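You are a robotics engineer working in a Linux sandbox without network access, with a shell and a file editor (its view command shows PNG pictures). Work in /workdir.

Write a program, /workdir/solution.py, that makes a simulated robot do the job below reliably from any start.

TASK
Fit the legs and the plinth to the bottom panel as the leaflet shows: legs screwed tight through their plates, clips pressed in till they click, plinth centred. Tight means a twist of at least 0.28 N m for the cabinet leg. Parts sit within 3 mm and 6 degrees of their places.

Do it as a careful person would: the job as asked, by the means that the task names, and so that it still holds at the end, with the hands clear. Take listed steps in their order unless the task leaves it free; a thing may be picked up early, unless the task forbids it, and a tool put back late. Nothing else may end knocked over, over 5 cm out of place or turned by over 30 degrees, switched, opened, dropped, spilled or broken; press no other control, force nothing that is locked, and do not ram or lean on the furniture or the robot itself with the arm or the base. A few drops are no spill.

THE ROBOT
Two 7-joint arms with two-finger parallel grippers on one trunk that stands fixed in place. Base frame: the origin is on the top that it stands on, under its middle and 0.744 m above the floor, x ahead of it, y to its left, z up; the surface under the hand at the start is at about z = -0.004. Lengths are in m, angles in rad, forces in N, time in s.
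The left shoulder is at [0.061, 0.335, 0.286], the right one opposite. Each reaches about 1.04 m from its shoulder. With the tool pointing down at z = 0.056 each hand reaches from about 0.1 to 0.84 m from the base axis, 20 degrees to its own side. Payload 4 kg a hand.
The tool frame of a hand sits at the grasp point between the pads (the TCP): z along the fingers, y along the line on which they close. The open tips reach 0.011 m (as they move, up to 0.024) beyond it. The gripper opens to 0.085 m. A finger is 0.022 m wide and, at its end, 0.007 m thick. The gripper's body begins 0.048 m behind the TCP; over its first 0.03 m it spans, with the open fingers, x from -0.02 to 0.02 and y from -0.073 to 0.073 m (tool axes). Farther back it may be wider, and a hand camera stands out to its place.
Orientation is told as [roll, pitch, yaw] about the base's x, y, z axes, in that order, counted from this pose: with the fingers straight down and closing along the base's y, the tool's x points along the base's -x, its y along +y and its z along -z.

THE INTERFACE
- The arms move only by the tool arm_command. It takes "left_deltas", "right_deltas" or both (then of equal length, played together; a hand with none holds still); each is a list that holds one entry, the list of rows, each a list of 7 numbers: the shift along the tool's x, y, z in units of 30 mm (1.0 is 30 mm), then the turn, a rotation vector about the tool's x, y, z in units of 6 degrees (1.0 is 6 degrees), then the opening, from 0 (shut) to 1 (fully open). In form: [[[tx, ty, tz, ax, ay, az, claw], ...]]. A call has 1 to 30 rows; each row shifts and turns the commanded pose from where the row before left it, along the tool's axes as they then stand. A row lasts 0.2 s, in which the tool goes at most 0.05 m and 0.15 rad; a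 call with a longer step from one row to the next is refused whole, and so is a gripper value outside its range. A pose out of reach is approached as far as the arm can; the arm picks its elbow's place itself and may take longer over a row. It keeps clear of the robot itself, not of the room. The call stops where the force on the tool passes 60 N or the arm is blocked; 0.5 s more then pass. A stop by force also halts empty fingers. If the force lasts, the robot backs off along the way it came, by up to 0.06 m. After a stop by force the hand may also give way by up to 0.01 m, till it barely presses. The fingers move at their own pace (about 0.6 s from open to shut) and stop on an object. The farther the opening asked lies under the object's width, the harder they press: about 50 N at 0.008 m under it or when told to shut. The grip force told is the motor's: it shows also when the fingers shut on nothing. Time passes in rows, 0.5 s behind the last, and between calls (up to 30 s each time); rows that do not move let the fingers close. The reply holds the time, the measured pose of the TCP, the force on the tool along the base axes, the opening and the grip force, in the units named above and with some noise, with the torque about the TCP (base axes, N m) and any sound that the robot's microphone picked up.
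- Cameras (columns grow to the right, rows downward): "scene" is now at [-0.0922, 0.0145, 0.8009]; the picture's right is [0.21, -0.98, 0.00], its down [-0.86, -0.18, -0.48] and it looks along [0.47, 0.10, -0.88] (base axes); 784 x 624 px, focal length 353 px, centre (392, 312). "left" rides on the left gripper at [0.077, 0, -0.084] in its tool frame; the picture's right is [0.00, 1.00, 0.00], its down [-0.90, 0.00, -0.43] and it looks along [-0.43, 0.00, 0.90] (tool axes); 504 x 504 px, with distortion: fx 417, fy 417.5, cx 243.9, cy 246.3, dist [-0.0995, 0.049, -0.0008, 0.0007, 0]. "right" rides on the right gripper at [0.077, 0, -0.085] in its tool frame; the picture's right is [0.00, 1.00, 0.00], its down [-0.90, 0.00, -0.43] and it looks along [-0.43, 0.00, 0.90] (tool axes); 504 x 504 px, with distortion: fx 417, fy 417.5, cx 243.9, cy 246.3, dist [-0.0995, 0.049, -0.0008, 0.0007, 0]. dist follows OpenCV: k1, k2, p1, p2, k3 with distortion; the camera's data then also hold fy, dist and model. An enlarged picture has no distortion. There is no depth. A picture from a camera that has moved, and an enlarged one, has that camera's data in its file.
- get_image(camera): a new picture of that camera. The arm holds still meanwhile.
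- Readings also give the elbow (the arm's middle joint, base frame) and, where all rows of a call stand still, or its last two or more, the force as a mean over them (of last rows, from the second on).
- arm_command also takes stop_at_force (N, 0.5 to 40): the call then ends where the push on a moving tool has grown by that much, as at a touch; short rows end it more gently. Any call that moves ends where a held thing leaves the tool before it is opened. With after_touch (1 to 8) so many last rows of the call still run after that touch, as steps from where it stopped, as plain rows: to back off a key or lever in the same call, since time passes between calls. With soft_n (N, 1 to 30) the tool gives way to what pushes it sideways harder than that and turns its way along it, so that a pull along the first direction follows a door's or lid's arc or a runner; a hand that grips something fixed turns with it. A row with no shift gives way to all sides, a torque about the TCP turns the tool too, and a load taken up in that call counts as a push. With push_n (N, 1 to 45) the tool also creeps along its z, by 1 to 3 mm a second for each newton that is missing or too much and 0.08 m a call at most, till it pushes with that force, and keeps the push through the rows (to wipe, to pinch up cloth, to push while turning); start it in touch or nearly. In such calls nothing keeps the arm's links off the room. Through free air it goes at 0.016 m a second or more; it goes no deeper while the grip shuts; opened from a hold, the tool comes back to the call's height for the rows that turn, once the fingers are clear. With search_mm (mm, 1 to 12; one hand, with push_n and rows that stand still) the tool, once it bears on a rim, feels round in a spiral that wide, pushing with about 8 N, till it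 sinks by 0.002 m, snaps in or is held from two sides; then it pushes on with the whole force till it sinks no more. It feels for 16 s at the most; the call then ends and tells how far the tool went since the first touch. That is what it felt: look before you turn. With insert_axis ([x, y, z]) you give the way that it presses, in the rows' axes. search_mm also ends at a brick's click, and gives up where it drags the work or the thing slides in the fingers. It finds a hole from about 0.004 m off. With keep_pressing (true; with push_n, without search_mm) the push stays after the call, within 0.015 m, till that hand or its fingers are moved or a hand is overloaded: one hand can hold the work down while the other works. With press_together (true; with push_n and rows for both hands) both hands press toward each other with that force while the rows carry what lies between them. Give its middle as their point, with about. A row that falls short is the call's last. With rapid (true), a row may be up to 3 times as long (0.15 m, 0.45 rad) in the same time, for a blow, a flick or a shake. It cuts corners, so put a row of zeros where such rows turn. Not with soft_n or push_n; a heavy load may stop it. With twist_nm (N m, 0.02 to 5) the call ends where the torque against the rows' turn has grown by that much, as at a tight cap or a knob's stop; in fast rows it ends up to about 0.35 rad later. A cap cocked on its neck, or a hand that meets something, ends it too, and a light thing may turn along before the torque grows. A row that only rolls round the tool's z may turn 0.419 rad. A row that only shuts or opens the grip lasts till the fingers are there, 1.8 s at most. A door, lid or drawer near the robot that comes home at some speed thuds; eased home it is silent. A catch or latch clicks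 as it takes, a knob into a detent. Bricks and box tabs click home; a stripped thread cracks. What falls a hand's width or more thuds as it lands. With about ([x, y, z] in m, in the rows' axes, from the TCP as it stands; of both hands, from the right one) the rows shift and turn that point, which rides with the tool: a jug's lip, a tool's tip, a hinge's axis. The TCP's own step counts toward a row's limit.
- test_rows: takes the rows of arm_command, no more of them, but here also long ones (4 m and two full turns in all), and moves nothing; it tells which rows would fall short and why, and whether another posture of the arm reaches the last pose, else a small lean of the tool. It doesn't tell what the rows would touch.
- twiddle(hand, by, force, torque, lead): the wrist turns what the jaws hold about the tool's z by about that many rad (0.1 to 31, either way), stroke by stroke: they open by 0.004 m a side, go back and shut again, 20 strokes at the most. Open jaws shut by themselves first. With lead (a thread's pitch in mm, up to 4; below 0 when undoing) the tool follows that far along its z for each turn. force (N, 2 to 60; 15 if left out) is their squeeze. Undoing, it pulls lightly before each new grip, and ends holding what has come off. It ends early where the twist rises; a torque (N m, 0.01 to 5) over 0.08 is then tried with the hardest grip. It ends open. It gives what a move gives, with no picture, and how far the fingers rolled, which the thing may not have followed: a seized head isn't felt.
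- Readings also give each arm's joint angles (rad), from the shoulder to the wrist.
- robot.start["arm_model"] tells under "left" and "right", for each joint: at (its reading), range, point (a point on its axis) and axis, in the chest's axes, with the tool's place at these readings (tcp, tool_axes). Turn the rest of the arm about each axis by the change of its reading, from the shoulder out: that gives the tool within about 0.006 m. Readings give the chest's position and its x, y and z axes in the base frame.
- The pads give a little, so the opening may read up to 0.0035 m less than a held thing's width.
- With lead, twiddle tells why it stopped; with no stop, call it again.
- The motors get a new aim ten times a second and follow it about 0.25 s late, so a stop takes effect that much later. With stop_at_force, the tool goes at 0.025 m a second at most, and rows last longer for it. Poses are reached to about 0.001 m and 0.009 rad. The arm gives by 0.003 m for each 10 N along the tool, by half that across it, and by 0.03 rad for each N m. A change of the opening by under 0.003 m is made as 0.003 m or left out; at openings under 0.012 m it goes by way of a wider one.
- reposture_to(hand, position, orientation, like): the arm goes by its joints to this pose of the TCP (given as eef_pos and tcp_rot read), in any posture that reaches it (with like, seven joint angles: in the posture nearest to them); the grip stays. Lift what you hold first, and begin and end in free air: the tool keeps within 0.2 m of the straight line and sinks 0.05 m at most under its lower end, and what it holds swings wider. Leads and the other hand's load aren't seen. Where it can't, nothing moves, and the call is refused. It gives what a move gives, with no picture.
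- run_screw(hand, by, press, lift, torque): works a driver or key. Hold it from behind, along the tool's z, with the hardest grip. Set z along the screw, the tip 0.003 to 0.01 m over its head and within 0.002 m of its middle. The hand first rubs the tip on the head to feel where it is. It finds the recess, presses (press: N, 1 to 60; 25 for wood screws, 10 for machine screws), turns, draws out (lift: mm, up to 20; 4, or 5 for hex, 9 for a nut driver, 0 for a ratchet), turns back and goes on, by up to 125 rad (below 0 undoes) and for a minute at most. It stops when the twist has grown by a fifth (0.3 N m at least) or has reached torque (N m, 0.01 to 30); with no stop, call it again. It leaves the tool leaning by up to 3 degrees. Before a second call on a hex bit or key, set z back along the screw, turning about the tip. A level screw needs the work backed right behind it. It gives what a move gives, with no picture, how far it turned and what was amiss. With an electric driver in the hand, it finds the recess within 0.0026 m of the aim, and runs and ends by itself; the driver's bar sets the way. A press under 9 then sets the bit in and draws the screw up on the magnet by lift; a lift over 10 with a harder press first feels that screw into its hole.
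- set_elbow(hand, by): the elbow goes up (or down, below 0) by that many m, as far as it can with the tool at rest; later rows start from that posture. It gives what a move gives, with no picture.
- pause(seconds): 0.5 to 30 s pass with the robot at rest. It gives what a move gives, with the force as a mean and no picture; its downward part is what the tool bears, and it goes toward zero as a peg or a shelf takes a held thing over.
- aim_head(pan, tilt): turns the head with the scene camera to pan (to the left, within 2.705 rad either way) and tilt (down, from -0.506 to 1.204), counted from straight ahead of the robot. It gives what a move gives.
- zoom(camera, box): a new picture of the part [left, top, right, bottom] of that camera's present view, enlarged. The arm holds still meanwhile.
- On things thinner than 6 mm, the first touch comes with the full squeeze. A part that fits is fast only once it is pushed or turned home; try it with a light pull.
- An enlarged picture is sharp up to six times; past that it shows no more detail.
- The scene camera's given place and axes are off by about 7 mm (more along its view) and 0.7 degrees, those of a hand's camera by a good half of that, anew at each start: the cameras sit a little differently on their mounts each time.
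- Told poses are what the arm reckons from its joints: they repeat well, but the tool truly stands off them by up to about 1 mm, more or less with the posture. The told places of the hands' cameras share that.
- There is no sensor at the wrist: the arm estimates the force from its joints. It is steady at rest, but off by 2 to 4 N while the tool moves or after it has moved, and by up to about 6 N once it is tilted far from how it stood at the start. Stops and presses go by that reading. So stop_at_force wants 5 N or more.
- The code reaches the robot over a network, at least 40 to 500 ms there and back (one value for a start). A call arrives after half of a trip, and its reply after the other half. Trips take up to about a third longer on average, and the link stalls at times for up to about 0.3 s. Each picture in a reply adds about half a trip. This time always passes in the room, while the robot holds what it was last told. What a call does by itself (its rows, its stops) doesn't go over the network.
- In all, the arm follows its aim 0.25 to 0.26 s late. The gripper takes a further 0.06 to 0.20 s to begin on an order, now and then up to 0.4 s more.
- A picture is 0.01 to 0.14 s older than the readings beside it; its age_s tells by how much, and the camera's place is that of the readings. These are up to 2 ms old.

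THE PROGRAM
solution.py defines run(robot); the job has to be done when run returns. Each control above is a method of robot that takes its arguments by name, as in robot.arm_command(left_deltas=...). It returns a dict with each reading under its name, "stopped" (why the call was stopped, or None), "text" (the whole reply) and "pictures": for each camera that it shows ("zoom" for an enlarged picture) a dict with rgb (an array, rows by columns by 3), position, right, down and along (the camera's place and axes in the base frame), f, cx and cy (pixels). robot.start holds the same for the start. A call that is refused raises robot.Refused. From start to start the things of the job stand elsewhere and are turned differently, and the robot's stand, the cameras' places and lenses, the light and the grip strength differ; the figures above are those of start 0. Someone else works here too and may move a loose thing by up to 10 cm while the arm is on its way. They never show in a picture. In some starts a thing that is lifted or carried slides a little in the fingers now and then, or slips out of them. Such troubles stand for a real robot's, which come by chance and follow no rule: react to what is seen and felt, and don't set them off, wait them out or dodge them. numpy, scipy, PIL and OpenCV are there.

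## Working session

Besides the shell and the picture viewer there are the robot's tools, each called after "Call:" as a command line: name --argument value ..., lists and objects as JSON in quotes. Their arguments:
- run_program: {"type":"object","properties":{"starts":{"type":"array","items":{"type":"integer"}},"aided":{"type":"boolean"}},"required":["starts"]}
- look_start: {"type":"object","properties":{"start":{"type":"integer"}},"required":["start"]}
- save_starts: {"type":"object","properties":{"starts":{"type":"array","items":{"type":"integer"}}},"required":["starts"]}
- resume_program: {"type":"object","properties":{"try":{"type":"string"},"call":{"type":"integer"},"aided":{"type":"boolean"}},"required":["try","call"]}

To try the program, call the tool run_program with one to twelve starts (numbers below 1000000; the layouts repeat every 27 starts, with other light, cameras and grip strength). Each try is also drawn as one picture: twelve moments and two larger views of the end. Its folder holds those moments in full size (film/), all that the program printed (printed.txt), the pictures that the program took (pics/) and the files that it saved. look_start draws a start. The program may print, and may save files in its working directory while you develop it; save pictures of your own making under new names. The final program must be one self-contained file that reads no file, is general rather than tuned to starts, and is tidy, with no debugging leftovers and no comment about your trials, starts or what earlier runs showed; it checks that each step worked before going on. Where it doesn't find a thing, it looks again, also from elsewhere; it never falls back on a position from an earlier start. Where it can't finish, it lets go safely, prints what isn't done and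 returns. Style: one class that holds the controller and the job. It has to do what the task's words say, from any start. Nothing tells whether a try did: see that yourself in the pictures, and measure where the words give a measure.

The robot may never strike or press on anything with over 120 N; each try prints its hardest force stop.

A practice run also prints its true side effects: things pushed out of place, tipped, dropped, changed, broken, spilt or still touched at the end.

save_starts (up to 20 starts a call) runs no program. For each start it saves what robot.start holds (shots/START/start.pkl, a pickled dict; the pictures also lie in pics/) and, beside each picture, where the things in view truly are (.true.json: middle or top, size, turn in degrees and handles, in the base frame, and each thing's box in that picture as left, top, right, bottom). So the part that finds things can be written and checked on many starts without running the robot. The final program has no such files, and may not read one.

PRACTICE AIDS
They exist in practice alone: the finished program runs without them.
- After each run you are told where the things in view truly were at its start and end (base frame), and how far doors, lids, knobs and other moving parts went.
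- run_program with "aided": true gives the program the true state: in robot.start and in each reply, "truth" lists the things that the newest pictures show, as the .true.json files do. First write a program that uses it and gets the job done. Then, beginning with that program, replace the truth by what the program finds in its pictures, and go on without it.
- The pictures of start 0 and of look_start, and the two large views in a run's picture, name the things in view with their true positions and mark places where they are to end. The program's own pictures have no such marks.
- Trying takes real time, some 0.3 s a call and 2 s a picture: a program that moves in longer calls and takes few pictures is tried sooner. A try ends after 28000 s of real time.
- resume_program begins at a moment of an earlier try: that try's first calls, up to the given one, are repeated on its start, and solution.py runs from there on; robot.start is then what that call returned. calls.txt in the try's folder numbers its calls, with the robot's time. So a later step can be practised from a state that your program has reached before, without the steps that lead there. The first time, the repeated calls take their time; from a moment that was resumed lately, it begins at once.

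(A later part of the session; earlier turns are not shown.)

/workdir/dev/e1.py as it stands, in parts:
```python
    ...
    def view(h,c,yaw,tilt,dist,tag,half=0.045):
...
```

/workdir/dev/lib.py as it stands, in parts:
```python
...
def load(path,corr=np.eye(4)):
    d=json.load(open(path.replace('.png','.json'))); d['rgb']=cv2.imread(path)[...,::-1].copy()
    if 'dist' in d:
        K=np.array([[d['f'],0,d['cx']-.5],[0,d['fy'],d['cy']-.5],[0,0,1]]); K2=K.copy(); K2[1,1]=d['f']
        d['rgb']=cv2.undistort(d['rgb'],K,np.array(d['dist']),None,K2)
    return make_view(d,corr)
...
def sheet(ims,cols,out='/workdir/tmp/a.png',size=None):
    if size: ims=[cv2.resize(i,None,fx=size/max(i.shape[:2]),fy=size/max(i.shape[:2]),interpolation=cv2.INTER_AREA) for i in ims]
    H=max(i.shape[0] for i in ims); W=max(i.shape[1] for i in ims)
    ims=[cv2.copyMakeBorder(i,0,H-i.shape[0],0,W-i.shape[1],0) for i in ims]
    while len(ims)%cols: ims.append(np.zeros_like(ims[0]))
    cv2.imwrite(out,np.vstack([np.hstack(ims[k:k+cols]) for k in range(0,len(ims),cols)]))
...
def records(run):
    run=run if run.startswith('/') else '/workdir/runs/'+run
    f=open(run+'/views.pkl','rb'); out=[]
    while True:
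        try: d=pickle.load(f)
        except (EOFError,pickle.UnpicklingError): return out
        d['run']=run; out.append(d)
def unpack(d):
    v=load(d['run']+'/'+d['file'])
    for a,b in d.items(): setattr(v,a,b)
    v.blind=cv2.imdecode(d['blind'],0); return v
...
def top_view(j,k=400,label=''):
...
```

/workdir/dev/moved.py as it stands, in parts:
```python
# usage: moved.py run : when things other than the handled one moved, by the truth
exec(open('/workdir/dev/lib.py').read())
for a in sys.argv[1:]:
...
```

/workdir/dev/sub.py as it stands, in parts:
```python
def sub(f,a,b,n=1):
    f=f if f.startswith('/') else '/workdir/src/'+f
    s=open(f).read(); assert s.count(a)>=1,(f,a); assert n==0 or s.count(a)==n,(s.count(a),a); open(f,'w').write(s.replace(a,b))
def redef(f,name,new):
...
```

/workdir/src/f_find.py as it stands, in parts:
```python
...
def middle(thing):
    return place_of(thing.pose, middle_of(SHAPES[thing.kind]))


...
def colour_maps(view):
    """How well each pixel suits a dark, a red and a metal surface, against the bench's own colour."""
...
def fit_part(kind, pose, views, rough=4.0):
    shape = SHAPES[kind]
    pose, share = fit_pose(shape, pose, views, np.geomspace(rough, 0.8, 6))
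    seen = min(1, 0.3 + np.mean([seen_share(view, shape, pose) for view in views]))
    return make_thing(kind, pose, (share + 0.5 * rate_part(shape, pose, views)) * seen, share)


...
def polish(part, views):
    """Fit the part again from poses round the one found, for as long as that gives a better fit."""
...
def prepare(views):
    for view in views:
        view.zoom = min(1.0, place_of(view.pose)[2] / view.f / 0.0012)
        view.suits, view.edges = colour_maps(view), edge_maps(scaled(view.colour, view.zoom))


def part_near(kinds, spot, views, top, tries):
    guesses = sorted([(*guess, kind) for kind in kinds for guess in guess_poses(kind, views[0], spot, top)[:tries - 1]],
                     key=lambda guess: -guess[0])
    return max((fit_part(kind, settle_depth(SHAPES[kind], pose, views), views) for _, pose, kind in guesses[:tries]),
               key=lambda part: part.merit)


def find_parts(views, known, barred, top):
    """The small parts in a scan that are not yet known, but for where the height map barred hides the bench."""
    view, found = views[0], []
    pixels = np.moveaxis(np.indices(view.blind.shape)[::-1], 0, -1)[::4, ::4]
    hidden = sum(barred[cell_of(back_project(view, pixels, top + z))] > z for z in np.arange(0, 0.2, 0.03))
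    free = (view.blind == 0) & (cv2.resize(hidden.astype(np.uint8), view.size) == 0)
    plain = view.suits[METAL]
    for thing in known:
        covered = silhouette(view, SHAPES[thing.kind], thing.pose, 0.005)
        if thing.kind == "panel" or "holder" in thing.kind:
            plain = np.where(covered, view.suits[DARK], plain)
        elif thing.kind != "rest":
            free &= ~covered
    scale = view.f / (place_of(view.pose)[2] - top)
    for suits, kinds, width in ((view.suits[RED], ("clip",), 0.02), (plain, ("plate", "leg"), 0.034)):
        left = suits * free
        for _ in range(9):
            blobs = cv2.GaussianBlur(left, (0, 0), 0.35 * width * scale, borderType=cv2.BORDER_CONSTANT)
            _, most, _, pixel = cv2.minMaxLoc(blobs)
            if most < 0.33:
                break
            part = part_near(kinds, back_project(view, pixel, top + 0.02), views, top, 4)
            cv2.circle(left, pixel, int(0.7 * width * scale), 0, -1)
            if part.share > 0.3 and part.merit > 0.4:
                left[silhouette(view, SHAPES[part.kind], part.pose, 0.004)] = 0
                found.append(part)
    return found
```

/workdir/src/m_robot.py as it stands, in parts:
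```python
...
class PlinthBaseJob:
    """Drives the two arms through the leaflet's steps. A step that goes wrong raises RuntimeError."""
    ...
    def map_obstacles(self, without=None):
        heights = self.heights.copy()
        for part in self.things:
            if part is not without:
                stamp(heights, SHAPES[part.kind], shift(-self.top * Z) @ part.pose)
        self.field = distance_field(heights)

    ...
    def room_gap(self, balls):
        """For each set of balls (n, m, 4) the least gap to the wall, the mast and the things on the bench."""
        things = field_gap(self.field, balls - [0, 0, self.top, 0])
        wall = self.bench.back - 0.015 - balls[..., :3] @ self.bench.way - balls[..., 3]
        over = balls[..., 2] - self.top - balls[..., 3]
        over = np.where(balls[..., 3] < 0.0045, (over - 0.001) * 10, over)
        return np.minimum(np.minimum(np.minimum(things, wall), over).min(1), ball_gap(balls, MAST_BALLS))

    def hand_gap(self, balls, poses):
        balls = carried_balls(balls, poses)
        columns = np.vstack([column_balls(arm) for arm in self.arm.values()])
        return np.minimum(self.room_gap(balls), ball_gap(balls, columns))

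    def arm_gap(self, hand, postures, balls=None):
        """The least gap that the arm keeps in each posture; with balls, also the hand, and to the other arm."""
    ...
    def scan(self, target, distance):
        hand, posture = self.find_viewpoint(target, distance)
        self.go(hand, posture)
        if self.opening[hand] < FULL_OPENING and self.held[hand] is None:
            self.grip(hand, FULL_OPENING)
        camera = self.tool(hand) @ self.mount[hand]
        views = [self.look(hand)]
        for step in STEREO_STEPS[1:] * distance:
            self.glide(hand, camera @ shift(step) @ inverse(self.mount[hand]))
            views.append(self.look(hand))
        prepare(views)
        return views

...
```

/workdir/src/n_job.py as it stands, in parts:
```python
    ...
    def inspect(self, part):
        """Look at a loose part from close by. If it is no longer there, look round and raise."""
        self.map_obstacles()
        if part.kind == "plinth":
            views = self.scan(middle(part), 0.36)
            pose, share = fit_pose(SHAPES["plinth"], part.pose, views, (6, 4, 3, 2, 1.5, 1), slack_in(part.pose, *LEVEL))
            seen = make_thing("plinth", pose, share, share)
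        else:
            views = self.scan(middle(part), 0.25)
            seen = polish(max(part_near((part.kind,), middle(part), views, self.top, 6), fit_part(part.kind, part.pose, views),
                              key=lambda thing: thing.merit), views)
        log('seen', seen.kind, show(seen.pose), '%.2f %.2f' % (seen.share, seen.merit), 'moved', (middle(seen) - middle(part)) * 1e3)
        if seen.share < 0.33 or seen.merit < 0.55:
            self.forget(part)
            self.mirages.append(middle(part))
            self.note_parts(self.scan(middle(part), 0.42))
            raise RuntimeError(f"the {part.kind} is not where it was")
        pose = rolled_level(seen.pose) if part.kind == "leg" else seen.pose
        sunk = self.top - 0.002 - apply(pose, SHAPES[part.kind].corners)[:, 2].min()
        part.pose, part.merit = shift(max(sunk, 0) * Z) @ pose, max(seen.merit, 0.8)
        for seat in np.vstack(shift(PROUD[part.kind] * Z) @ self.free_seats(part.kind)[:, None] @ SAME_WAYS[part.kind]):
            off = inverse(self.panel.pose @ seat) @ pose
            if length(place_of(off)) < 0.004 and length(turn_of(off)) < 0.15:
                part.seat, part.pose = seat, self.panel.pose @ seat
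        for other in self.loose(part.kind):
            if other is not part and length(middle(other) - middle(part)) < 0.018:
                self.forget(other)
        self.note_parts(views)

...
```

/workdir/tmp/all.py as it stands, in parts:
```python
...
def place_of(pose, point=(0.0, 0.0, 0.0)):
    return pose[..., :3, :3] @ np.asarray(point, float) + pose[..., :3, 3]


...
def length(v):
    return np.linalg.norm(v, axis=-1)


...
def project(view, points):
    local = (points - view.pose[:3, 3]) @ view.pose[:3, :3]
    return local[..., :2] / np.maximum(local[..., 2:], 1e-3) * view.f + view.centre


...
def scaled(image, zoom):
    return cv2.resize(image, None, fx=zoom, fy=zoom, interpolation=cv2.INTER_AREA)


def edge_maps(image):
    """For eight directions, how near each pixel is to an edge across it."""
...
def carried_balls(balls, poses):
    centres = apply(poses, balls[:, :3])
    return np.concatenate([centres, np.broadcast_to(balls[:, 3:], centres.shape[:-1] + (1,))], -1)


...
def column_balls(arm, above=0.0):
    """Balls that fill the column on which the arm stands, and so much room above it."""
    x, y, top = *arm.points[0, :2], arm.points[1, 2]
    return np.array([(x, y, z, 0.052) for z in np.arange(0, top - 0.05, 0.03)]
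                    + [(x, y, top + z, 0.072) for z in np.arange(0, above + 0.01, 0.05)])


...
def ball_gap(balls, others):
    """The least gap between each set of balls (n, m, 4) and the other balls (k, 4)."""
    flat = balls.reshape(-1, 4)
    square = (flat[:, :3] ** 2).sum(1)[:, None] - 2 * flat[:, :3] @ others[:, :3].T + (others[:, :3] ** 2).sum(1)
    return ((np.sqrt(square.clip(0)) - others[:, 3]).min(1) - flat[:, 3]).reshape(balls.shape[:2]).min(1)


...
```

Call:
run_program --starts '[1,3,6,7,8,11,13,17,25,26,0,4]' --aided true

```text
start 1: the program ran to its end; ended at 1781 s after 811 calls; force stops 0; side effects: none; picture: runs/023_start1/film.png
truly, at the start (base frame, m): bottom panel middle [0.354, 0.289, 0.002], turned -104.0 degrees; leg plate middle [0.221, 0.697, 0.008], turned 117.0 degrees; leg plate middle [0.648, 0.385, 0.008], turned 178.0 degrees; leg plate middle [0.531, 0.681, 0.008], turned 133.0 degrees; leg plate middle [0.635, 0.503, 0.008], turned 7.0 degrees; plinth board middle [0.514, 0.291, 0.038], turned -104.0 degrees; cabinet leg middle [0.073, 0.079, 0.01], turned -142.0 degrees; cabinet leg middle [0.381, -0.118, 0.01], turned -5.0 degrees; cabinet leg middle [0.348, -0.21, 0.01], turned -94.0 degrees; cabinet leg middle [0.138, -0.06, 0.01], turned 2.0 degrees; plinth clip middle [0.301, 0.573, 0.003], turned -102.0 degrees; leg holder middle [0.356, 0.002, 0.014], turned -85.0 degrees; leaflet middle [0.6, 0.025, 0.126], turned -104.0 degrees; plate holder middle [0.441, 0.577, 0.001], turned -104.0 degrees; plinth rest middle [0.514, 0.291, 0.007], turned -104.0 degrees
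truly, at the end (base frame, m): bottom panel middle [0.344, 0.286, 0.002], turned -108.0 degrees; leg plate middle [0.429, 0.386, 0.015], turned 72.0 degrees; leg plate middle [0.354, 0.154, 0.015], turned -109.0 degrees; leg plate middle [0.334, 0.417, 0.015], turned 72.0 degrees; leg plate middle [0.258, 0.185, 0.015], turned -108.0 degrees; plinth board middle [0.26, 0.313, 0.052], turned -108.0 degrees; cabinet leg middle [0.426, 0.376, 0.045], turned -142.0 degrees; cabinet leg middle [0.356, 0.164, 0.045], turned 149.0 degrees; cabinet leg middle [0.261, 0.195, 0.045], turned -178.0 degrees; cabinet leg middle [0.331, 0.408, 0.045], turned -99.0 degrees; plinth clip middle [0.276, 0.361, 0.018], turned 72.0 degrees; plinth clip middle [0.245, 0.266, 0.018], turned -108.0 degrees; plinth rest middle [0.514, 0.291, 0.007], turned -104.0 degrees; leg holder middle [0.356, 0.002, 0.014], turned -85.0 degrees; leaflet middle [0.6, 0.025, 0.126], turned -104.0 degrees; plate holder middle [0.441, 0.577, 0.001], turned -104.0 degrees
Trying again: the panel is not where it was
Trying again: the panel is not where it was
Trying again: the panel is not where it was
Trying again: the panel is not where it was
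Trying again: the panel is not where it was
Trying again: the panel is not where it was
Trying again: the panel is not where it was
Trying again: the panel is not where it was
Trying again: the plinth has slid in the fingers
All parts are fitted.
EVAL  plate xy1.3 z1 leg xy1.1 z1 clip xy0.4 z0 plinth xy0.4 z0

start 3: the program ran to its end; ended at 1866 s after 832 calls; force stops 0; side effects: none; picture: runs/023_start3/film.png
truly, at the start (base frame, m): bottom panel middle [0.32, 0.004, 0.002], turned -88.0 degrees; leg plate middle [0.563, 0.269, 0.008], turned 96.0 degrees; leg plate middle [0.549, 0.052, 0.008], turned -51.0 degrees; leg plate middle [0.472, 0.466, 0.008], turned 80.0 degrees; plinth board middle [0.455, 0.051, 0.038], turned -87.0 degrees; cabinet leg middle [0.163, -0.289, 0.011], turned 171.0 degrees; cabinet leg middle [0.309, -0.474, 0.011], turned -89.0 degrees; cabinet leg middle [0.421, -0.256, 0.011], turned -36.0 degrees; cabinet leg middle [0.478, -0.39, 0.011], turned 7.0 degrees; plinth clip middle [0.164, 0.219, 0.003], turned -121.0 degrees; plinth clip middle [0.066, 0.067, 0.003], turned 100.0 degrees; leaflet middle [0.612, -0.258, 0.126], turned -88.0 degrees; leg holder middle [0.317, -0.286, 0.014], turned -98.0 degrees; plinth rest middle [0.455, 0.051, 0.007], turned -87.0 degrees; plate holder middle [0.309, 0.302, 0.001], turned -88.0 degrees
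truly, at the end (base frame, m): bottom panel middle [0.325, 0.006, 0.002], turned -88.0 degrees; leg plate middle [0.37, 0.13, 0.016], turned 92.0 degrees; leg plate middle [0.38, -0.113, 0.016], turned -87.0 degrees; leg plate middle [0.27, 0.126, 0.016], turned 92.0 degrees; leg plate middle [0.28, -0.117, 0.016], turned -87.0 degrees; plinth board middle [0.455, 0.051, 0.038], turned -87.0 degrees; cabinet leg middle [0.28, -0.108, 0.05], turned 99.0 degrees; cabinet leg middle [0.38, -0.104, 0.05], turned 30.0 degrees; cabinet leg middle [0.421, -0.256, 0.011], turned -36.0 degrees; cabinet leg middle [0.271, 0.116, 0.05], turned 7.0 degrees; plinth clip middle [0.164, 0.219, 0.003], turned -121.0 degrees; plinth clip middle [0.066, 0.067, 0.003], turned 100.0 degrees; leg holder middle [0.317, -0.286, 0.014], turned -98.0 degrees; leaflet middle [0.612, -0.258, 0.126], turned -88.0 degrees; plinth rest middle [0.455, 0.051, 0.007], turned -87.0 degrees; bush plate middle [0.334, -0.611, 0.0], turned -98.0 degrees
gain: no way to take the leg to a seat
Trying again: no clear way for the right arm
Trying again: the fingers met something beside the leg
Trying again: no way to take the leg to a seat
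Trying again: reposture_to was refused: it found no way there; nothing moved
Trying again: the fingers met something beside the leg
Trying again: no way to take the leg to a seat
Trying again: reposture_to was refused: it found no way there; nothing moved
Trying again: stopped in row 4 (left hand): the arm was blocked; the commanded pose is now the measured one
Trying again: the leg is not where it was
Trying again: the leg is not where it was
Trying again: no way to take the leg to a seat
Trying again: reposture_to was refused: it found no way there; nothing moved
Trying again: no way to take the leg to a seat
Trying again: no clear way for the right arm
Trying again: no way to take the leg to a seat
Trying again: no clear way for the right arm
Trying again: no way to take the leg to a seat
Trying again: no way to take the leg to a seat
Trying again: no way to take the leg to a seat
Trying again: no way to take the leg to a seat
Trying again: no way to take the leg to a seat
Trying again: no way to take the leg to a seat
Trying again: no way to take the leg to a seat
Trying again: no way to take the leg to a seat
Trying again: no way to take the leg to a seat
Trying again: no way to take the leg to a seat
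Trying again: no way to take the leg to a seat
Trying again: no way to take the leg to a seat
Trying again: no way to take the leg to a seat
Trying again: no way to take the leg to a seat
Trying again: no way to take the leg to a seat
Trying again: no way to take the leg to a seat
Trying again: no way to take the leg to a seat
Trying again: no way to take the leg to a seat
Trying again: no way to take the leg to a seat
Trying again: no way to take the leg to a seat
Trying again: no way to take the leg to a seat
Trying again: no way to take the leg to a seat
Trying again: no way to take the leg to a seat
Trying again: no way to take the leg to a seat
Trying again: no way to take the leg to a seat
Trying again: no way to take the leg to a seat
Trying again: no way to take the leg to a seat
Trying again: no way to take the leg to a seat
Trying again: no way to take the leg to a seat
Trying again: no way to take the leg to a seat
Trying again: no way to take the leg to a seat
Not done: leg, clip, plinth
EVAL  plate xy99.3 z0 leg xy100.1 z4 clip xy207.0 z15 plinth xy223.2 z14

start 6: the program ran to its end; ended at 2196 s after 1119 calls; force stops 0; side effects: none; picture: runs/023_start6/film.png
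truly, at the start (base frame, m): bottom panel middle [0.302, 0.328, 0.003], turned -101.0 degrees; leg plate middle [0.525, 0.707, 0.009], turned 122.0 degrees; leg plate middle [0.177, 0.741, 0.009], turned 96.0 degrees; leg plate middle [0.173, 0.62, 0.009], turned -12.0 degrees; leg plate middle [0.309, 0.753, 0.012], turned 65.0 degrees; plinth board middle [0.489, 0.367, 0.039], turned -96.0 degrees; cabinet leg middle [0.463, 0.041, 0.012], turned -33.0 degrees; cabinet leg middle [0.284, -0.112, 0.012], turned -140.0 degrees; cabinet leg middle [0.462, -0.047, 0.012], turned -67.0 degrees; cabinet leg middle [0.146, 0.103, 0.012], turned 180.0 degrees; plinth clip middle [0.211, 0.576, 0.005], turned 75.0 degrees; plinth clip middle [0.609, 0.47, 0.005], turned -46.0 degrees; leg holder middle [0.311, 0.026, 0.015], turned -93.0 degrees; leaflet middle [0.61, 0.041, 0.128], turned -93.0 degrees; plate holder middle [0.356, 0.625, 0.002], turned -93.0 degrees
truly, at the end (base frame, m): bottom panel middle [0.283, 0.339, 0.003], turned -115.0 degrees; leg plate middle [0.186, 0.249, 0.017], turned -115.0 degrees; leg plate middle [0.288, 0.471, 0.017], turned 66.0 degrees; leg plate middle [0.278, 0.207, 0.017], turned -115.0 degrees; leg plate middle [0.379, 0.429, 0.017], turned 65.0 degrees; plinth board middle [0.489, 0.367, 0.039], turned -96.0 degrees; cabinet leg middle [0.281, 0.217, 0.047], turned -79.0 degrees; cabinet leg middle [0.19, 0.258, 0.047], turned -129.0 degrees; plinth clip middle [0.38, -0.14, 0.005], turned -1.0 degrees; plinth clip middle [0.146, 0.346, 0.011], turned -100.0 degrees; bush plate middle [0.294, -0.298, 0.001], turned -93.0 degrees; leg holder middle [0.311, 0.026, 0.015], turned -93.0 degrees; jig fence middle [0.376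, -0.357, 0.002], turned -93.0 degrees; leaflet middle [0.61, 0.041, 0.128], turned -93.0 degrees; side stop middle [0.223, -0.425, 0.003], turned -93.0 degrees; leaflet middle [0.511, -0.644, 0.128], turned -93.0 degrees
Trying again: the plate does not go in
Trying again: the panel is not where it was
Trying again: the panel is not where it was
Trying again: the fingers did not close on the part
Trying again: the leg has been moved
Trying again: no clear way for the left arm
Trying again: no clear way for the left arm
Trying again: no way to take the clip to a seat
Trying again: no way to take the clip to a seat
Trying again: no way to take the clip to a seat
Trying again: no way to take the clip to a seat
Trying again: no way to take the clip to a seat
Trying again: no way to take the clip to a seat
Trying again: no way to take the clip to a seat
Trying again: no way to take the clip to a seat
Trying again: no way to take the clip to a seat
Trying again: no way to take the clip to a seat
Trying again: no way to take the clip to a seat
Trying again: no way to take the clip to a seat
Trying again: no way to take the clip to a seat
Trying again: no way to take the clip to a seat
Trying again: no way to take the clip to a seat
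Trying again: no way to take the clip to a seat
Trying again: no way to take the clip to a seat
Trying again: no way to take the clip to a seat
Trying again: no way to take the clip to a seat
Trying again: no way to take the clip to a seat
Trying again: no way to take the clip to a seat
Trying again: no way to take the clip to a seat
Trying again: no way to take the clip to a seat
Trying again: no way to take the clip to a seat
Trying again: no way to take the clip to a seat
Trying again: no way to take the clip to a seat
Trying again: no way to take the clip to a seat
Trying again: no way to take the clip to a seat
Trying again: no way to take the clip to a seat
Trying again: no way to take the clip to a seat
Not done: clip, plinth
EVAL  plate xy1.3 z0 leg xy1.1 z0 clip xy108.8 z8 plinth xy285.9 z14

start 7: the program ran to its end; ended at 3766 s after 2041 calls; force stops 0; side effects: none; picture: runs/023_start7/film.png
truly, at the start (base frame, m): bottom panel middle [0.372, 0.222, -0.001], turned 81.0 degrees; leg plate middle [0.221, 0.514, 0.005], turned -85.0 degrees; leg plate middle [0.704, 0.362, 0.005], turned -93.0 degrees; leg plate middle [0.422, 0.554, 0.011], turned -97.0 degrees; leg plate middle [0.208, 0.194, 0.005], turned 105.0 degrees; plinth board middle [0.535, 0.214, 0.035], turned -98.0 degrees; cabinet leg middle [0.463, -0.025, 0.008], turned 124.0 degrees; cabinet leg middle [0.444, -0.127, 0.008], turned 90.0 degrees; cabinet leg middle [0.114, -0.114, 0.008], turned 133.0 degrees; cabinet leg middle [0.128, 0.038, 0.008], turned -5.0 degrees; plinth clip middle [0.669, 0.522, 0.001], turned -100.0 degrees; plinth clip middle [0.352, 0.696, 0.001], turned -24.0 degrees; leg holder middle [0.324, -0.094, 0.011], turned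 -97.0 degrees; leaflet middle [0.628, -0.106, 0.124], turned -97.0 degrees; plate holder middle [0.415, 0.499, -0.002], turned -97.0 degrees; plinth rest middle [0.535, 0.214, 0.004], turned -98.0 degrees
truly, at the end (base frame, m): bottom panel middle [0.37, 0.221, -0.001], turned 80.0 degrees; leg plate middle [0.441, 0.332, 0.013], turned 80.0 degrees; leg plate middle [0.299, 0.11, 0.013], turned -101.0 degrees; leg plate middle [0.398, 0.093, 0.013], turned -98.0 degrees; leg plate middle [0.342, 0.349, 0.013], turned 79.0 degrees; plinth board middle [0.535, 0.214, 0.035], turned -98.0 degrees; cabinet leg middle [0.34, 0.34, 0.047], turned -67.0 degrees; cabinet leg middle [0.443, -0.127, 0.008], turned 91.0 degrees; cabinet leg middle [0.439, 0.322, 0.047], turned -83.0 degrees; cabinet leg middle [0.4, 0.102, 0.047], turned -178.0 degrees; plinth clip middle [0.669, 0.522, 0.001], turned -100.0 degrees; plinth clip middle [0.352, 0.696, 0.001], turned -24.0 degrees; bush plate middle [0.283, -0.417, -0.003], turned -97.0 degrees; jig fence middle [0.361, -0.482, -0.002], turned -97.0 degrees; plinth rest middle [0.535, 0.214, 0.004], turned -98.0 degrees; plate holder middle [0.415, 0.499, -0.002], turned -97.0 degrees
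Trying again: the fingers did not close on the part
Trying again: the plate is not where it was
Trying again: reposture_to was refused: it found no way there; nothing moved
Trying again: the leg is not where it was
Trying again: no further leg is to be seen
Trying again: no further leg is to be seen
Trying again: no further leg is to be seen
Trying again: no further leg is to be seen
Trying again: no further leg is to be seen
Trying again: no further leg is to be seen
Trying again: the leg is not where it was
Trying again: the leg is not where it was
Trying again: no further leg is to be seen
Trying again: no further leg is to be seen
Trying again: the leg is not where it was
Trying again: no further leg is to be seen
Trying again: the leg is not where it was
Trying again: no further leg is to be seen
Trying again: no further leg is to be seen
Trying again: no further leg is to be seen
Trying again: no further leg is to be seen
Trying again: no further leg is to be seen
Trying again: no further leg is to be seen
Trying again: no further leg is to be seen
Trying again: no further leg is to be seen
Trying again: no further leg is to be seen
Trying again: no further leg is to be seen
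Trying again: no further leg is to be seen
Trying again: no further leg is to be seen
Trying again: no further leg is to be seen
Trying again: no further leg is to be seen
Trying again: no further leg is to be seen
Trying again: no further leg is to be seen
Not done: leg, clip, plinth
EVAL  plate xy0.7 z0 leg xy100.2 z4 clip xy427.1 z14 plinth xy78.8 z14

start 8: the program ran to its end; ended at 3974 s after 1953 calls; force stops 0; side effects: none; picture: runs/023_start8/film.png
truly, at the start (base frame, m): bottom panel middle [0.344, -0.172, 0.007], turned -77.0 degrees; leg plate middle [0.53, 0.233, 0.013], turned 30.0 degrees; leg plate middle [0.075, 0.112, 0.013], turned 128.0 degrees; leg plate middle [0.274, 0.204, 0.019], turned -79.0 degrees; leg plate middle [0.249, 0.32, 0.013], turned 73.0 degrees; plinth board middle [0.467, -0.08, 0.043], turned -79.0 degrees; cabinet leg middle [0.524, -0.134, 0.016], turned 176.0 degrees; cabinet leg middle [0.528, -0.439, 0.016], turned -172.0 degrees; cabinet leg middle [0.307, -0.454, 0.016], turned -135.0 degrees; plinth clip middle [0.069, -0.109, 0.009], turned -57.0 degrees; plinth clip middle [0.445, 0.175, 0.009], turned -179.0 degrees; leg holder middle [0.399, -0.427, 0.019], turned -76.0 degrees; leaflet middle [0.673, -0.355, 0.132], turned -79.0 degrees; plinth rest middle [0.467, -0.08, 0.012], turned -79.0 degrees; plate holder middle [0.284, 0.149, 0.006], turned -79.0 degrees; bush plate middle [0.449, -0.761, 0.005], turned -79.0 degrees
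truly, at the end (base frame, m): bottom panel middle [0.342, -0.171, 0.007], turned -77.0 degrees; leg plate middle [0.364, -0.041, 0.021], turned 103.0 degrees; leg plate middle [0.266, -0.064, 0.021], turned 103.0 degrees; leg plate middle [0.32, -0.301, 0.021], turned -78.0 degrees; leg plate middle [0.417, -0.278, 0.021], turned -77.0 degrees; plinth board middle [0.467, -0.08, 0.043], turned -79.0 degrees; cabinet leg middle [0.416, -0.269, 0.055], turned 113.0 degrees; cabinet leg middle [0.365, -0.05, 0.055], turned -175.0 degrees; cabinet leg middle [0.268, -0.073, 0.055], turned -85.0 degrees; cabinet leg middle [0.307, -0.454, 0.016], turned -135.0 degrees; plinth clip middle [0.069, -0.109, 0.009], turned -57.0 degrees; plinth clip middle [0.445, 0.175, 0.009], turned -179.0 degrees; door hinge middle [0.141, 0.549, 0.026], turned -79.0 degrees; hinge holder middle [0.095, 0.54, 0.008], turned -79.0 degrees; door hinge middle [0.052, 0.531, 0.026], turned -79.0 degrees; leg holder middle [0.399, -0.427, 0.019], turned -76.0 degrees
Trying again: no clear way for the left arm
Trying again: the leg is not where it was
Trying again: no further leg is to be seen
Trying again: no further leg is to be seen
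Trying again: no further leg is to be seen
Trying again: no further leg is to be seen
Trying again: reposture_to was refused: it found no way there; nothing moved
Trying again: the leg is not where it was
Trying again: the leg is not where it was
Trying again: no way to take the leg to a seat
Trying again: the leg is not where it was
Trying again: no further leg is to be seen
Trying again: no further leg is to be seen
Trying again: no further leg is to be seen
Trying again: the leg is not where it was
Trying again: no further leg is to be seen
Trying again: no further leg is to be seen
Trying again: the leg is not where it was
Trying again: no further leg is to be seen
Trying again: the leg is not where it was
Trying again: the leg is not where it was
Trying again: no further leg is to be seen
Trying again: no further leg is to be seen
Trying again: no further leg is to be seen
Trying again: no further leg is to be seen
Trying again: no further leg is to be seen
Trying again: no further leg is to be seen
Trying again: no further leg is to be seen
Trying again: no further leg is to be seen
Trying again: the leg is not where it was
Trying again: no further leg is to be seen
Trying again: no further leg is to be seen
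Not done: leg, clip, plinth
EVAL  plate xy1.1 z0 leg xy100.1 z4 clip xy237.6 z14 plinth xy238.1 z14

start 11: the simulator could not run this start; take another

start 13: the simulator could not run this start; take another

start 17: the simulator could not run this start; take another

start 25: the program ran to its end; ended at 1891 s after 863 calls; force stops 0; side effects: none; picture: runs/023_start25/film.png
truly, at the start (base frame, m): bottom panel middle [0.374, 0.17, 0.005], turned -100.0 degrees; leg plate middle [0.573, 0.493, 0.013], turned -23.0 degrees; leg plate middle [0.203, 0.397, 0.011], turned 56.0 degrees; leg plate middle [0.613, 0.572, 0.011], turned 175.0 degrees; leg plate middle [0.355, 0.634, 0.011], turned -119.0 degrees; plinth board middle [0.521, 0.079, 0.041], turned -99.0 degrees; cabinet leg middle [0.211, 0.199, 0.014], turned -120.0 degrees; cabinet leg middle [0.381, -0.197, 0.014], turned -105.0 degrees; cabinet leg middle [0.153, 0.048, 0.014], turned -169.0 degrees; cabinet leg middle [0.136, -0.192, 0.014], turned 26.0 degrees; plinth clip middle [0.605, 0.335, 0.006], turned 135.0 degrees; plinth clip middle [0.249, 0.522, 0.006], turned -86.0 degrees; plate holder middle [0.426, 0.45, 0.004], turned -99.0 degrees; plinth rest middle [0.521, 0.079, 0.01], turned -99.0 degrees; leg holder middle [0.225, -0.134, 0.017], turned -117.0 degrees; leaflet middle [0.614, -0.158, 0.129], turned -99.0 degrees
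truly, at the end (base frame, m): bottom panel middle [0.397, 0.175, 0.005], turned -114.0 degrees; leg plate middle [0.392, 0.043, 0.019], turned -114.0 degrees; leg plate middle [0.401, 0.307, 0.019], turned 65.0 degrees; leg plate middle [0.301, 0.085, 0.019], turned -114.0 degrees; leg plate middle [0.493, 0.266, 0.019], turned 66.0 degrees; plinth board middle [0.31, 0.198, 0.055], turned -114.0 degrees; cabinet leg middle [0.488, 0.257, 0.049], turned -105.0 degrees; cabinet leg middle [0.397, 0.052, 0.049], turned -125.0 degrees; cabinet leg middle [0.397, 0.298, 0.049], turned -88.0 degrees; cabinet leg middle [0.305, 0.093, 0.049], turned 51.0 degrees; plinth clip middle [0.296, 0.166, 0.021], turned -113.0 degrees; plinth clip middle [0.337, 0.257, 0.021], turned -114.0 degrees; plinth rest middle [0.522, 0.079, 0.01], turned -99.0 degrees; plate holder middle [0.427, 0.454, 0.004], turned -100.0 degrees; leaflet middle [0.614, -0.158, 0.129], turned -99.0 degrees; leg holder middle [0.225, -0.133, 0.017], turned -117.0 degrees
Trying again: no clear way for the right arm
Trying again: the panel is not where it was
Trying again: the panel is not where it was
Trying again: the fingers did not close on the part
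Trying again: the leg has been moved
Trying again: the leg has been moved
Trying again: reposture_to was refused: it found no way there; nothing moved
Trying again: the plinth has slid in the fingers
All parts are fitted.
EVAL  plate xy1.4 z0 leg xy0.8 z0 clip xy0.9 z0 plinth xy14.4 z0

start 26: the program did not end by itself; ended at 69 s after 54 calls; force stops 0; side effects: none; picture: runs/023_start26/film.png
truly, at the start (base frame, m): bottom panel middle [0.29, 0.15, 0.006], turned 97.0 degrees; leg plate middle [0.547, 0.282, 0.012], turned -142.0 degrees; leg plate middle [0.038, 0.557, 0.012], turned -19.0 degrees; leg plate middle [0.479, 0.494, 0.012], turned 75.0 degrees; leg plate middle [0.507, 0.374, 0.012], turned -14.0 degrees; plinth board middle [0.429, 0.205, 0.042], turned -81.0 degrees; cabinet leg middle [0.117, -0.182, 0.015], turned 35.0 degrees; cabinet leg middle [0.394, -0.288, 0.015], turned -133.0 degrees; cabinet leg middle [0.49, -0.118, 0.015], turned -3.0 degrees; cabinet leg middle [0.299, -0.301, 0.015], turned -80.0 degrees; plinth clip middle [0.415, 0.4, 0.008], turned -71.0 degrees; leg holder middle [0.342, -0.143, 0.018], turned -81.0 degrees; leaflet middle [0.629, -0.077, 0.131], turned -81.0 degrees; plinth rest middle [0.429, 0.205, 0.011], turned -81.0 degrees; plate holder middle [0.265, 0.452, 0.005], turned -81.0 degrees
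truly, at the end (base frame, m): bottom panel middle [0.29, 0.15, 0.006], turned 97.0 degrees; leg plate middle [0.547, 0.282, 0.012], turned -142.0 degrees; leg plate middle [0.038, 0.557, 0.012], turned -19.0 degrees; leg plate middle [0.479, 0.494, 0.012], turned 75.0 degrees; leg plate middle [0.507, 0.374, 0.012], turned -14.0 degrees; plinth board middle [0.429, 0.205, 0.042], turned -81.0 degrees; cabinet leg middle [0.117, -0.182, 0.015], turned 35.0 degrees; cabinet leg middle [0.394, -0.288, 0.015], turned -133.0 degrees; cabinet leg middle [0.49, -0.118, 0.015], turned -3.0 degrees; cabinet leg middle [0.299, -0.301, 0.015], turned -80.0 degrees; plinth clip middle [0.415, 0.4, 0.008], turned -71.0 degrees; plinth clip middle [0.123, 0.413, 0.008], turned 107.0 degrees

start 0: the program ran to its end; ended at 1911 s after 945 calls; force stops 0; side effects: none; picture: runs/023_start0/film.png
truly, at the start (base frame, m): bottom panel middle [0.432, 0.187, 0.004], turned -145.0 degrees; leg plate middle [0.628, 0.608, 0.01], turned 54.0 degrees; leg plate middle [0.432, 0.398, 0.01], turned 165.0 degrees; leg plate middle [0.891, 0.21, 0.01], turned -58.0 degrees; leg plate middle [0.564, 0.49, 0.01], turned 159.0 degrees; plinth board middle [0.577, 0.083, 0.04], turned -144.0 degrees; cabinet leg middle [0.325, -0.053, 0.013], turned 92.0 degrees; cabinet leg middle [0.102, -0.118, 0.013], turned 20.0 degrees; cabinet leg middle [0.024, 0.128, 0.013], turned -125.0 degrees; cabinet leg middle [0.175, 0.27, 0.013], turned 136.0 degrees; plinth clip middle [0.731, 0.118, 0.006], turned -7.0 degrees; plinth clip middle [0.55, 0.341, 0.009], turned -69.0 degrees; leaflet middle [0.381, -0.213, 0.129], turned -145.0 degrees; plate holder middle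 [0.687, 0.346, 0.003], turned -145.0 degrees; leg holder middle [0.186, 0.015, 0.016], turned -145.0 degrees; plinth rest middle [0.577, 0.083, 0.009], turned -144.0 degrees
truly, at the end (base frame, m): bottom panel middle [0.432, 0.188, 0.004], turned -150.0 degrees; leg plate middle [0.302, 0.169, 0.018], turned -149.0 degrees; leg plate middle [0.353, 0.083, 0.018], turned -150.0 degrees; leg plate middle [0.563, 0.206, 0.018], turned 31.0 degrees; leg plate middle [0.513, 0.293, 0.018], turned 30.0 degrees; plinth board middle [0.387, 0.264, 0.054], turned -150.0 degrees; cabinet leg middle [0.311, 0.175, 0.048], turned -159.0 degrees; cabinet leg middle [0.361, 0.088, 0.048], turned 26.0 degrees; cabinet leg middle [0.504, 0.288, 0.048], turned -165.0 degrees; cabinet leg middle [0.554, 0.202, 0.048], turned 37.0 degrees; plinth clip middle [0.345, 0.239, 0.021], turned 30.0 degrees; plinth clip middle [0.431, 0.289, 0.021], turned -150.0 degrees; plinth rest middle [0.577, 0.083, 0.009], turned -144.0 degrees; plate holder middle [0.687, 0.346, 0.003], turned -145.0 degrees; leg holder middle [0.186, 0.015, 0.016], turned -145.0 degrees
Trying again: stopped (left hand): the held thing left the tool; the commanded pose is now the measured one
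Trying again: the plate is not where it was
Trying again: the plate does not go in
Trying again: no clear way for the right arm
Trying again: no clear way for the left arm
Trying again: no clear way for the left arm
Trying again: no clear way for the left arm
Trying again: no clear way for the left arm
Trying again: no clear way for the left arm
Trying again: the panel is not where it was
Trying again: no clear way for the left arm
Trying again: no clear way for the left arm
Trying again: no clear way for the right arm
Trying again: no clear way for the right arm
Trying again: no clear way for the right arm
Trying again: no clear way for the right arm
Trying again: no clear way for the right arm
Trying again: no clear way for the right arm
Trying again: no clear way for the right arm
Trying again: the panel is not where it was
Trying again: the panel is not where it was
Trying again: the panel is not where it was
Trying again: the plinth has slid in the fingers
Trying again: the plinth has slid in the fingers
All parts are fitted.
EVAL  plate xy1.6 z0 leg xy1.3 z0 clip xy0.4 z1 plinth xy1.0 z0

start 4: the simulator could not run this start; take another
```

```bash
cd /workdir; free -m; ls -d runs/023*; for s in 26 11 13 17 4; do echo == $s; tail -n 2 runs/023_start$s/trace.txt 2>/dev/null | cut -c1-160; tail -n 3 runs/023_start$s/printed.txt 2>/dev/null | cut -c1-200; done; for s in 0 1 3 6 7 8 25; do echo $s $(grep -o "t=[0-9.]*([+0-9.]*) real [0-9]*" runs/023_start$s/trace.txt | tail -1); done; dmesg 2>/dev/null | grep -i "killed process" | tail -6 | cut -c1-200
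```

```text
               total        used        free      shared  buff/cache   available
Mem:            3984         320        3709          13         157        3664
Swap:              0           0           0
runs/023_start0
runs/023_start1
runs/023_start11
runs/023_start13
runs/023_start17
runs/023_start25
runs/023_start26
runs/023_start3
runs/023_start4
runs/023_start6
runs/023_start7
runs/023_start8
== 26
   view 24 right scan pics/061_zoom.png
   #53 t=68.2(+2.2) real 56(+1.0) arm_comma r p [0.1518, 0.2353, 0.4291] F [-1.7, 1.2, -0.7] T [0.05, -0.1, 0.15] w 0.0851 0.0   
== 11
   view 25 left scan pics/064_zoom.png
   #54 t=75.6(+3.1) real 182(+1.8) arm_comma l p [0.1942, 0.1761, 0.4207] F [-1.0, 1.0, 0.3] T [-0.17, -0.21, -0.02] w 0.0853 0.0   
== 13
   #55 t=93.8(+2.5) real 596(+1.2) arm_comma r p [-0.0455, -0.4984, 0.4238] F [-1.1, -1.2, 0.0] T [0.08, -0.17, 0.18] w 0.0851 0.0   
   view 26 right scan pics/071_zoom.png
== 17
   #54 t=65.9(+1.6) real 178(+121.7) arm_comma l p [0.0868, 0.1663, 0.4259] F [-1.8, 0.9, 0.3] T [-0.27, -0.23, -0.19] w 0.0852 0.1   
   view 26 left scan pics/065_zoom.png
== 4
   #54 t=124.5(+2.6) real 595(+1.4) arm_comma l p [0.643, 0.2458, 0.4436] F [-0.3, -0.8, 1.0] T [0.15, 0.07, -0.05] w 0.0851 0.0   
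   view 26 left scan pics/066_zoom.png
0 t=1910.7(+2.2) real 3823
1 t=1778.4(+1.9) real 3556
3 t=1864.6(+2.3) real 2489
6 t=2196.0(+1.5) real 4228
7 t=3765.0(+2.3) real 3849
8 t=3973.1(+2.4) real 4139
25 t=1890.0(+1.9) real 3722
```

```bash
cd /workdir && cat > tmp/ed.py <<'EOF'
exec(open('/workdir/dev/sub.py').read())
J='n_job.py'; R='m_robot.py'; F='f_find.py'
redef(F,'prepare','''
def prepared(view):
    """The view with the maps that the search for parts needs."""
    zoom = min(1.0, place_of(view.pose)[2] / view.f / 0.0012)
    return SimpleNamespace(**vars(view), zoom=zoom, suits=colour_maps(view), edges=edge_maps(scaled(view.colour, zoom)))
''')
sub(R,"        prepare(views)\n","")
sub(J,"find_parts(views, known,","find_parts([*map(prepared, views)], known,")
sub(J,"""            seen = polish(max(part_near((part.kind,), middle(part), views, self.top, 6), fit_part(part.kind, part.pose, views),
                              key=lambda thing: thing.merit), views)
""","""            maps = [*map(prepared, views)]
            seen = polish(max(part_near((part.kind,), middle(part), maps, self.top, 6), fit_part(part.kind, part.pose, maps),
                              key=lambda thing: thing.merit), maps)
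""")
redef(R,'hand_gap','''
    def hand_gap(self, balls, poses):
        columns = np.vstack([column_balls(arm) for arm in self.arm.values()])
        batches = (carried_balls(balls, poses[first:first + 500]) for first in range(0, len(poses), 500))
        return np.concatenate([np.minimum(self.room_gap(batch), ball_gap(batch, columns)) for batch in batches])
''')
EOF
python3 tmp/ed.py; cat > dev/slim.py <<'EOF'
# strip heavy arrays from views.pkl
import pickle,glob,sys,os
for f in glob.glob('/workdir/runs/*/views.pkl'):
    if os.path.getsize(f)<3e7: continue
    i=open(f,'rb'); o=open(f+'.n','wb')
    while True:
        try: d=pickle.load(i)
        except Exception: break
        d.pop('soft',None); pickle.dump(d,o)
    o.close(); os.replace(f+'.n',f)
EOF
python3 dev/slim.py; du -sh runs
cat > dev/at.py <<'EOF'
# at.py run x y [count] [why] : crops of the scans that look best at a point
exec(open('/workdir/dev/lib.py').read())
ims=[]
for spec in sys.argv[1:]:
    a=spec.split(','); run=sorted(glob.glob('/workdir/runs/'+a[0]))[0]; p=np.array([float(a[1]),float(a[2]),0.015]); R=records(run)
    C=[]
    for d in R:
        if d['why']!='scan': continue
        v=SimpleNamespace(**d); px=project(v,p)
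        if (px>40).all() and (px<460).all(): C.append((length(place_of(d['pose'])-p),d['n'],d))
    C.sort(key=lambda c:c[:2]); N=int(a[3]) if len(a)>3 else 4
    for k in np.linspace(0,(len(C)-1)**0.5,N)**2:
        dist,n,d=C[int(k)]; v=unpack(d); px=project(v,p); s=int(0.1*v.f/dist)
        im=cv2.getRectSubPix(np.ascontiguousarray(v.rgb[...,::-1]),(2*s,2*s),tuple(map(float,px))); im=cv2.resize(im,(340,340),interpolation=cv2.INTER_CUBIC)
        cv2.putText(im,'%s %d d=%.2f'%(a[0][9:],n,dist),(4,16),0,0.55,(255,0,255),2); ims.append(im)
sheet(ims,4)
EOF
python3 dev/at.py 023_start3,0.421,-0.256 023_start7,0.444,-0.127 023_start8,0.307,-0.454
```

```text
2.3G	runs
```

View /workdir/tmp/a.png

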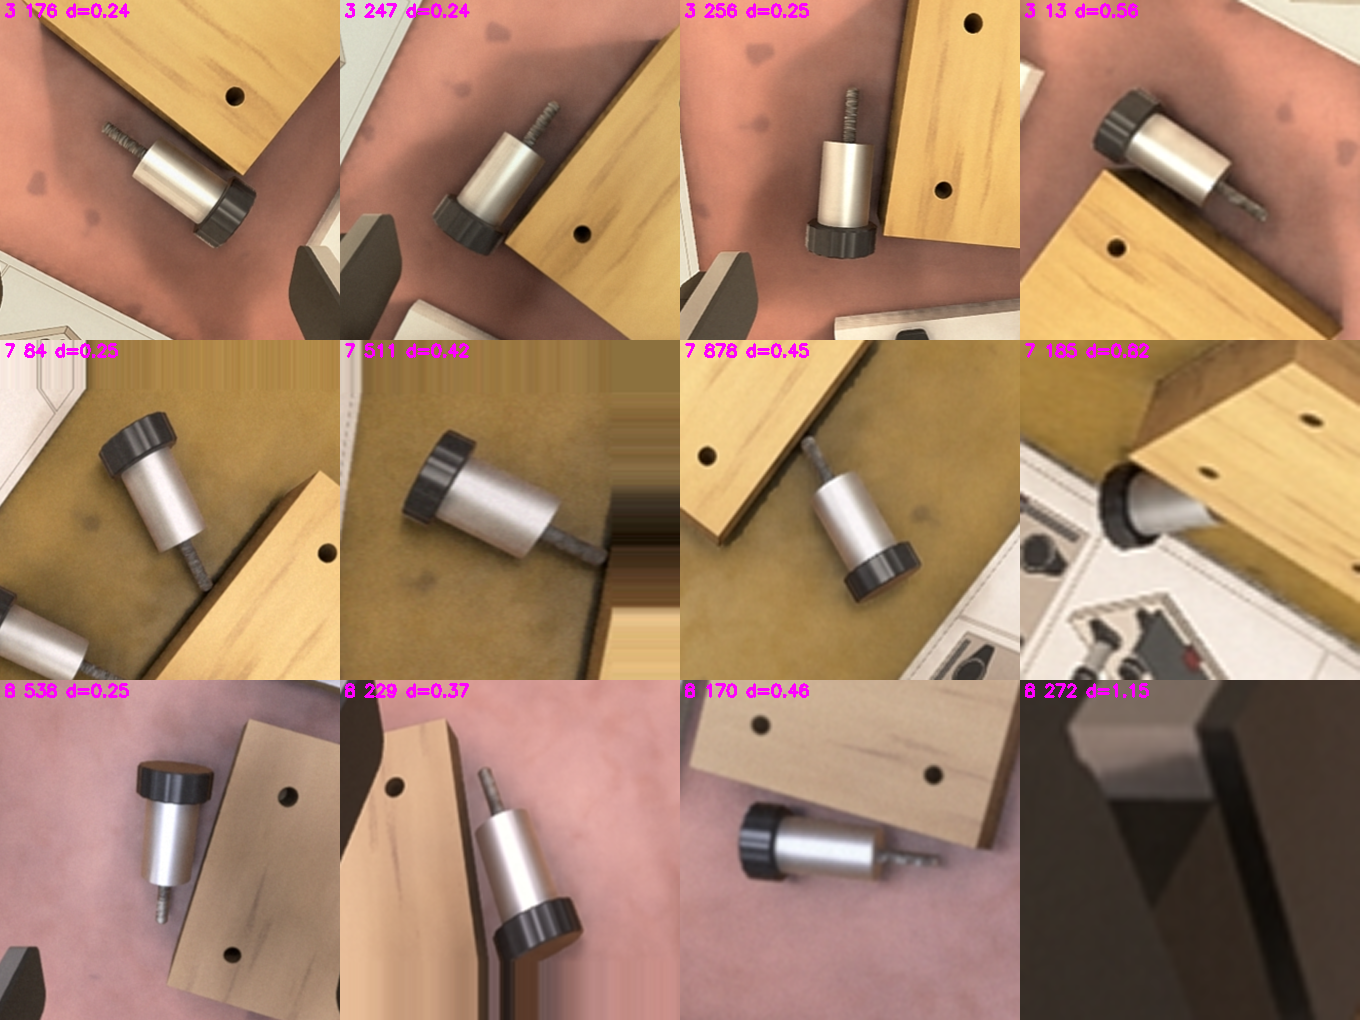

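```bash
cd /workdir && cat >> dev/lib.py <<'EOF'
def ck(run,n=None):
    "an offline job at a checkpoint (the last one at or before call n)"
    ns=sorted(int(f.split('_')[-1][:-4]) for f in glob.glob('/workdir/runs/%s/ck_*.pkl'%run)); n=max(k for k in ns if n is None or k<=n)
    j=PlinthBaseJob.__new__(PlinthBaseJob); vars(j).update(pickle.load(open('/workdir/runs/%s/ck_%d.pkl'%(run,n),'rb')))
    j.heights=cv2.imdecode(j.heights,-1).astype(np.float32)*1e-4; j.map_obstacles(); j.n=n; return j
EOF
cat > dev/t22.py <<'EOF'
exec(open('dev/lib.py').read())
ims=[]
for a in sys.argv[1:]:
  for r in sorted(glob.glob('runs/'+a)):
    r=r[5:]; ns=sorted(int(f.split('_')[-1][:-4]) for f in glob.glob('/workdir/runs/%s/ck_*.pkl'%r))
    if len(ns)<2: continue
    j=ck(r,ns[1]); ims.append(top_view(j,310,r[9:])); print(r,' '.join('%s%.2f'%(p.kind[:3]+p.kind[-1],p.merit) for p in j.things))
sheet(ims,3)
EOF
python3 dev/t22.py '023*'
```

```text
023_start0 panl0.90 plih0.81 plar0.84 legr0.83 rest1.00 plae0.96 legg0.88 legg0.76 clip0.91 clip1.00 plae0.95 plae0.97 plae0.94 legg0.45 legg0.80 legg0.35 legg0.78
023_start1 panl0.91 plih0.86 plar0.87 legr0.86 rest1.00 clip1.17 legg0.72 legg0.77 clip0.95 plae1.03 plae1.02 plae1.00 legg0.68 legg0.29 legg0.58 plae1.16
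023_start25 panl0.90 plih0.80 plar0.87 legr0.85 rest1.00 plae1.05 legg0.76 legg0.74 clip1.04 plae1.20 plae1.11 plae1.15 legg0.42 legg0.64 legg0.46 clip0.94
023_start3 panl0.87 plih0.64 plar0.83 legr0.77 rest1.00 clip1.12 clip1.13 plae0.33 legg0.35 legg0.78 legg0.75 legg0.77 plae1.01 plae0.83 plae0.99 legg0.72
023_start6 panl0.87 plih0.86 plar0.84 legr0.85 rest1.00 clip0.96 legg0.82 legg0.83 clip1.20 plae1.19 plae1.02 plae0.98 plae0.89 legg0.85 legg0.76 legg0.39 legg0.35 legg0.30
023_start7 panl0.91 plih0.83 plar0.88 legr0.88 rest1.00 plae1.10 legg0.94 legg0.81 plae0.87 clip1.17 plae1.10 legg0.43 legg0.86 clip0.84 plae1.07
023_start8 panl0.90 plih0.83 plar0.79 legr0.85 rest1.00 clip1.12 plae0.75 plae0.97 legg0.64 legg0.61 legg0.49 clip1.17 plae1.14 plae1.12 legg0.58
```

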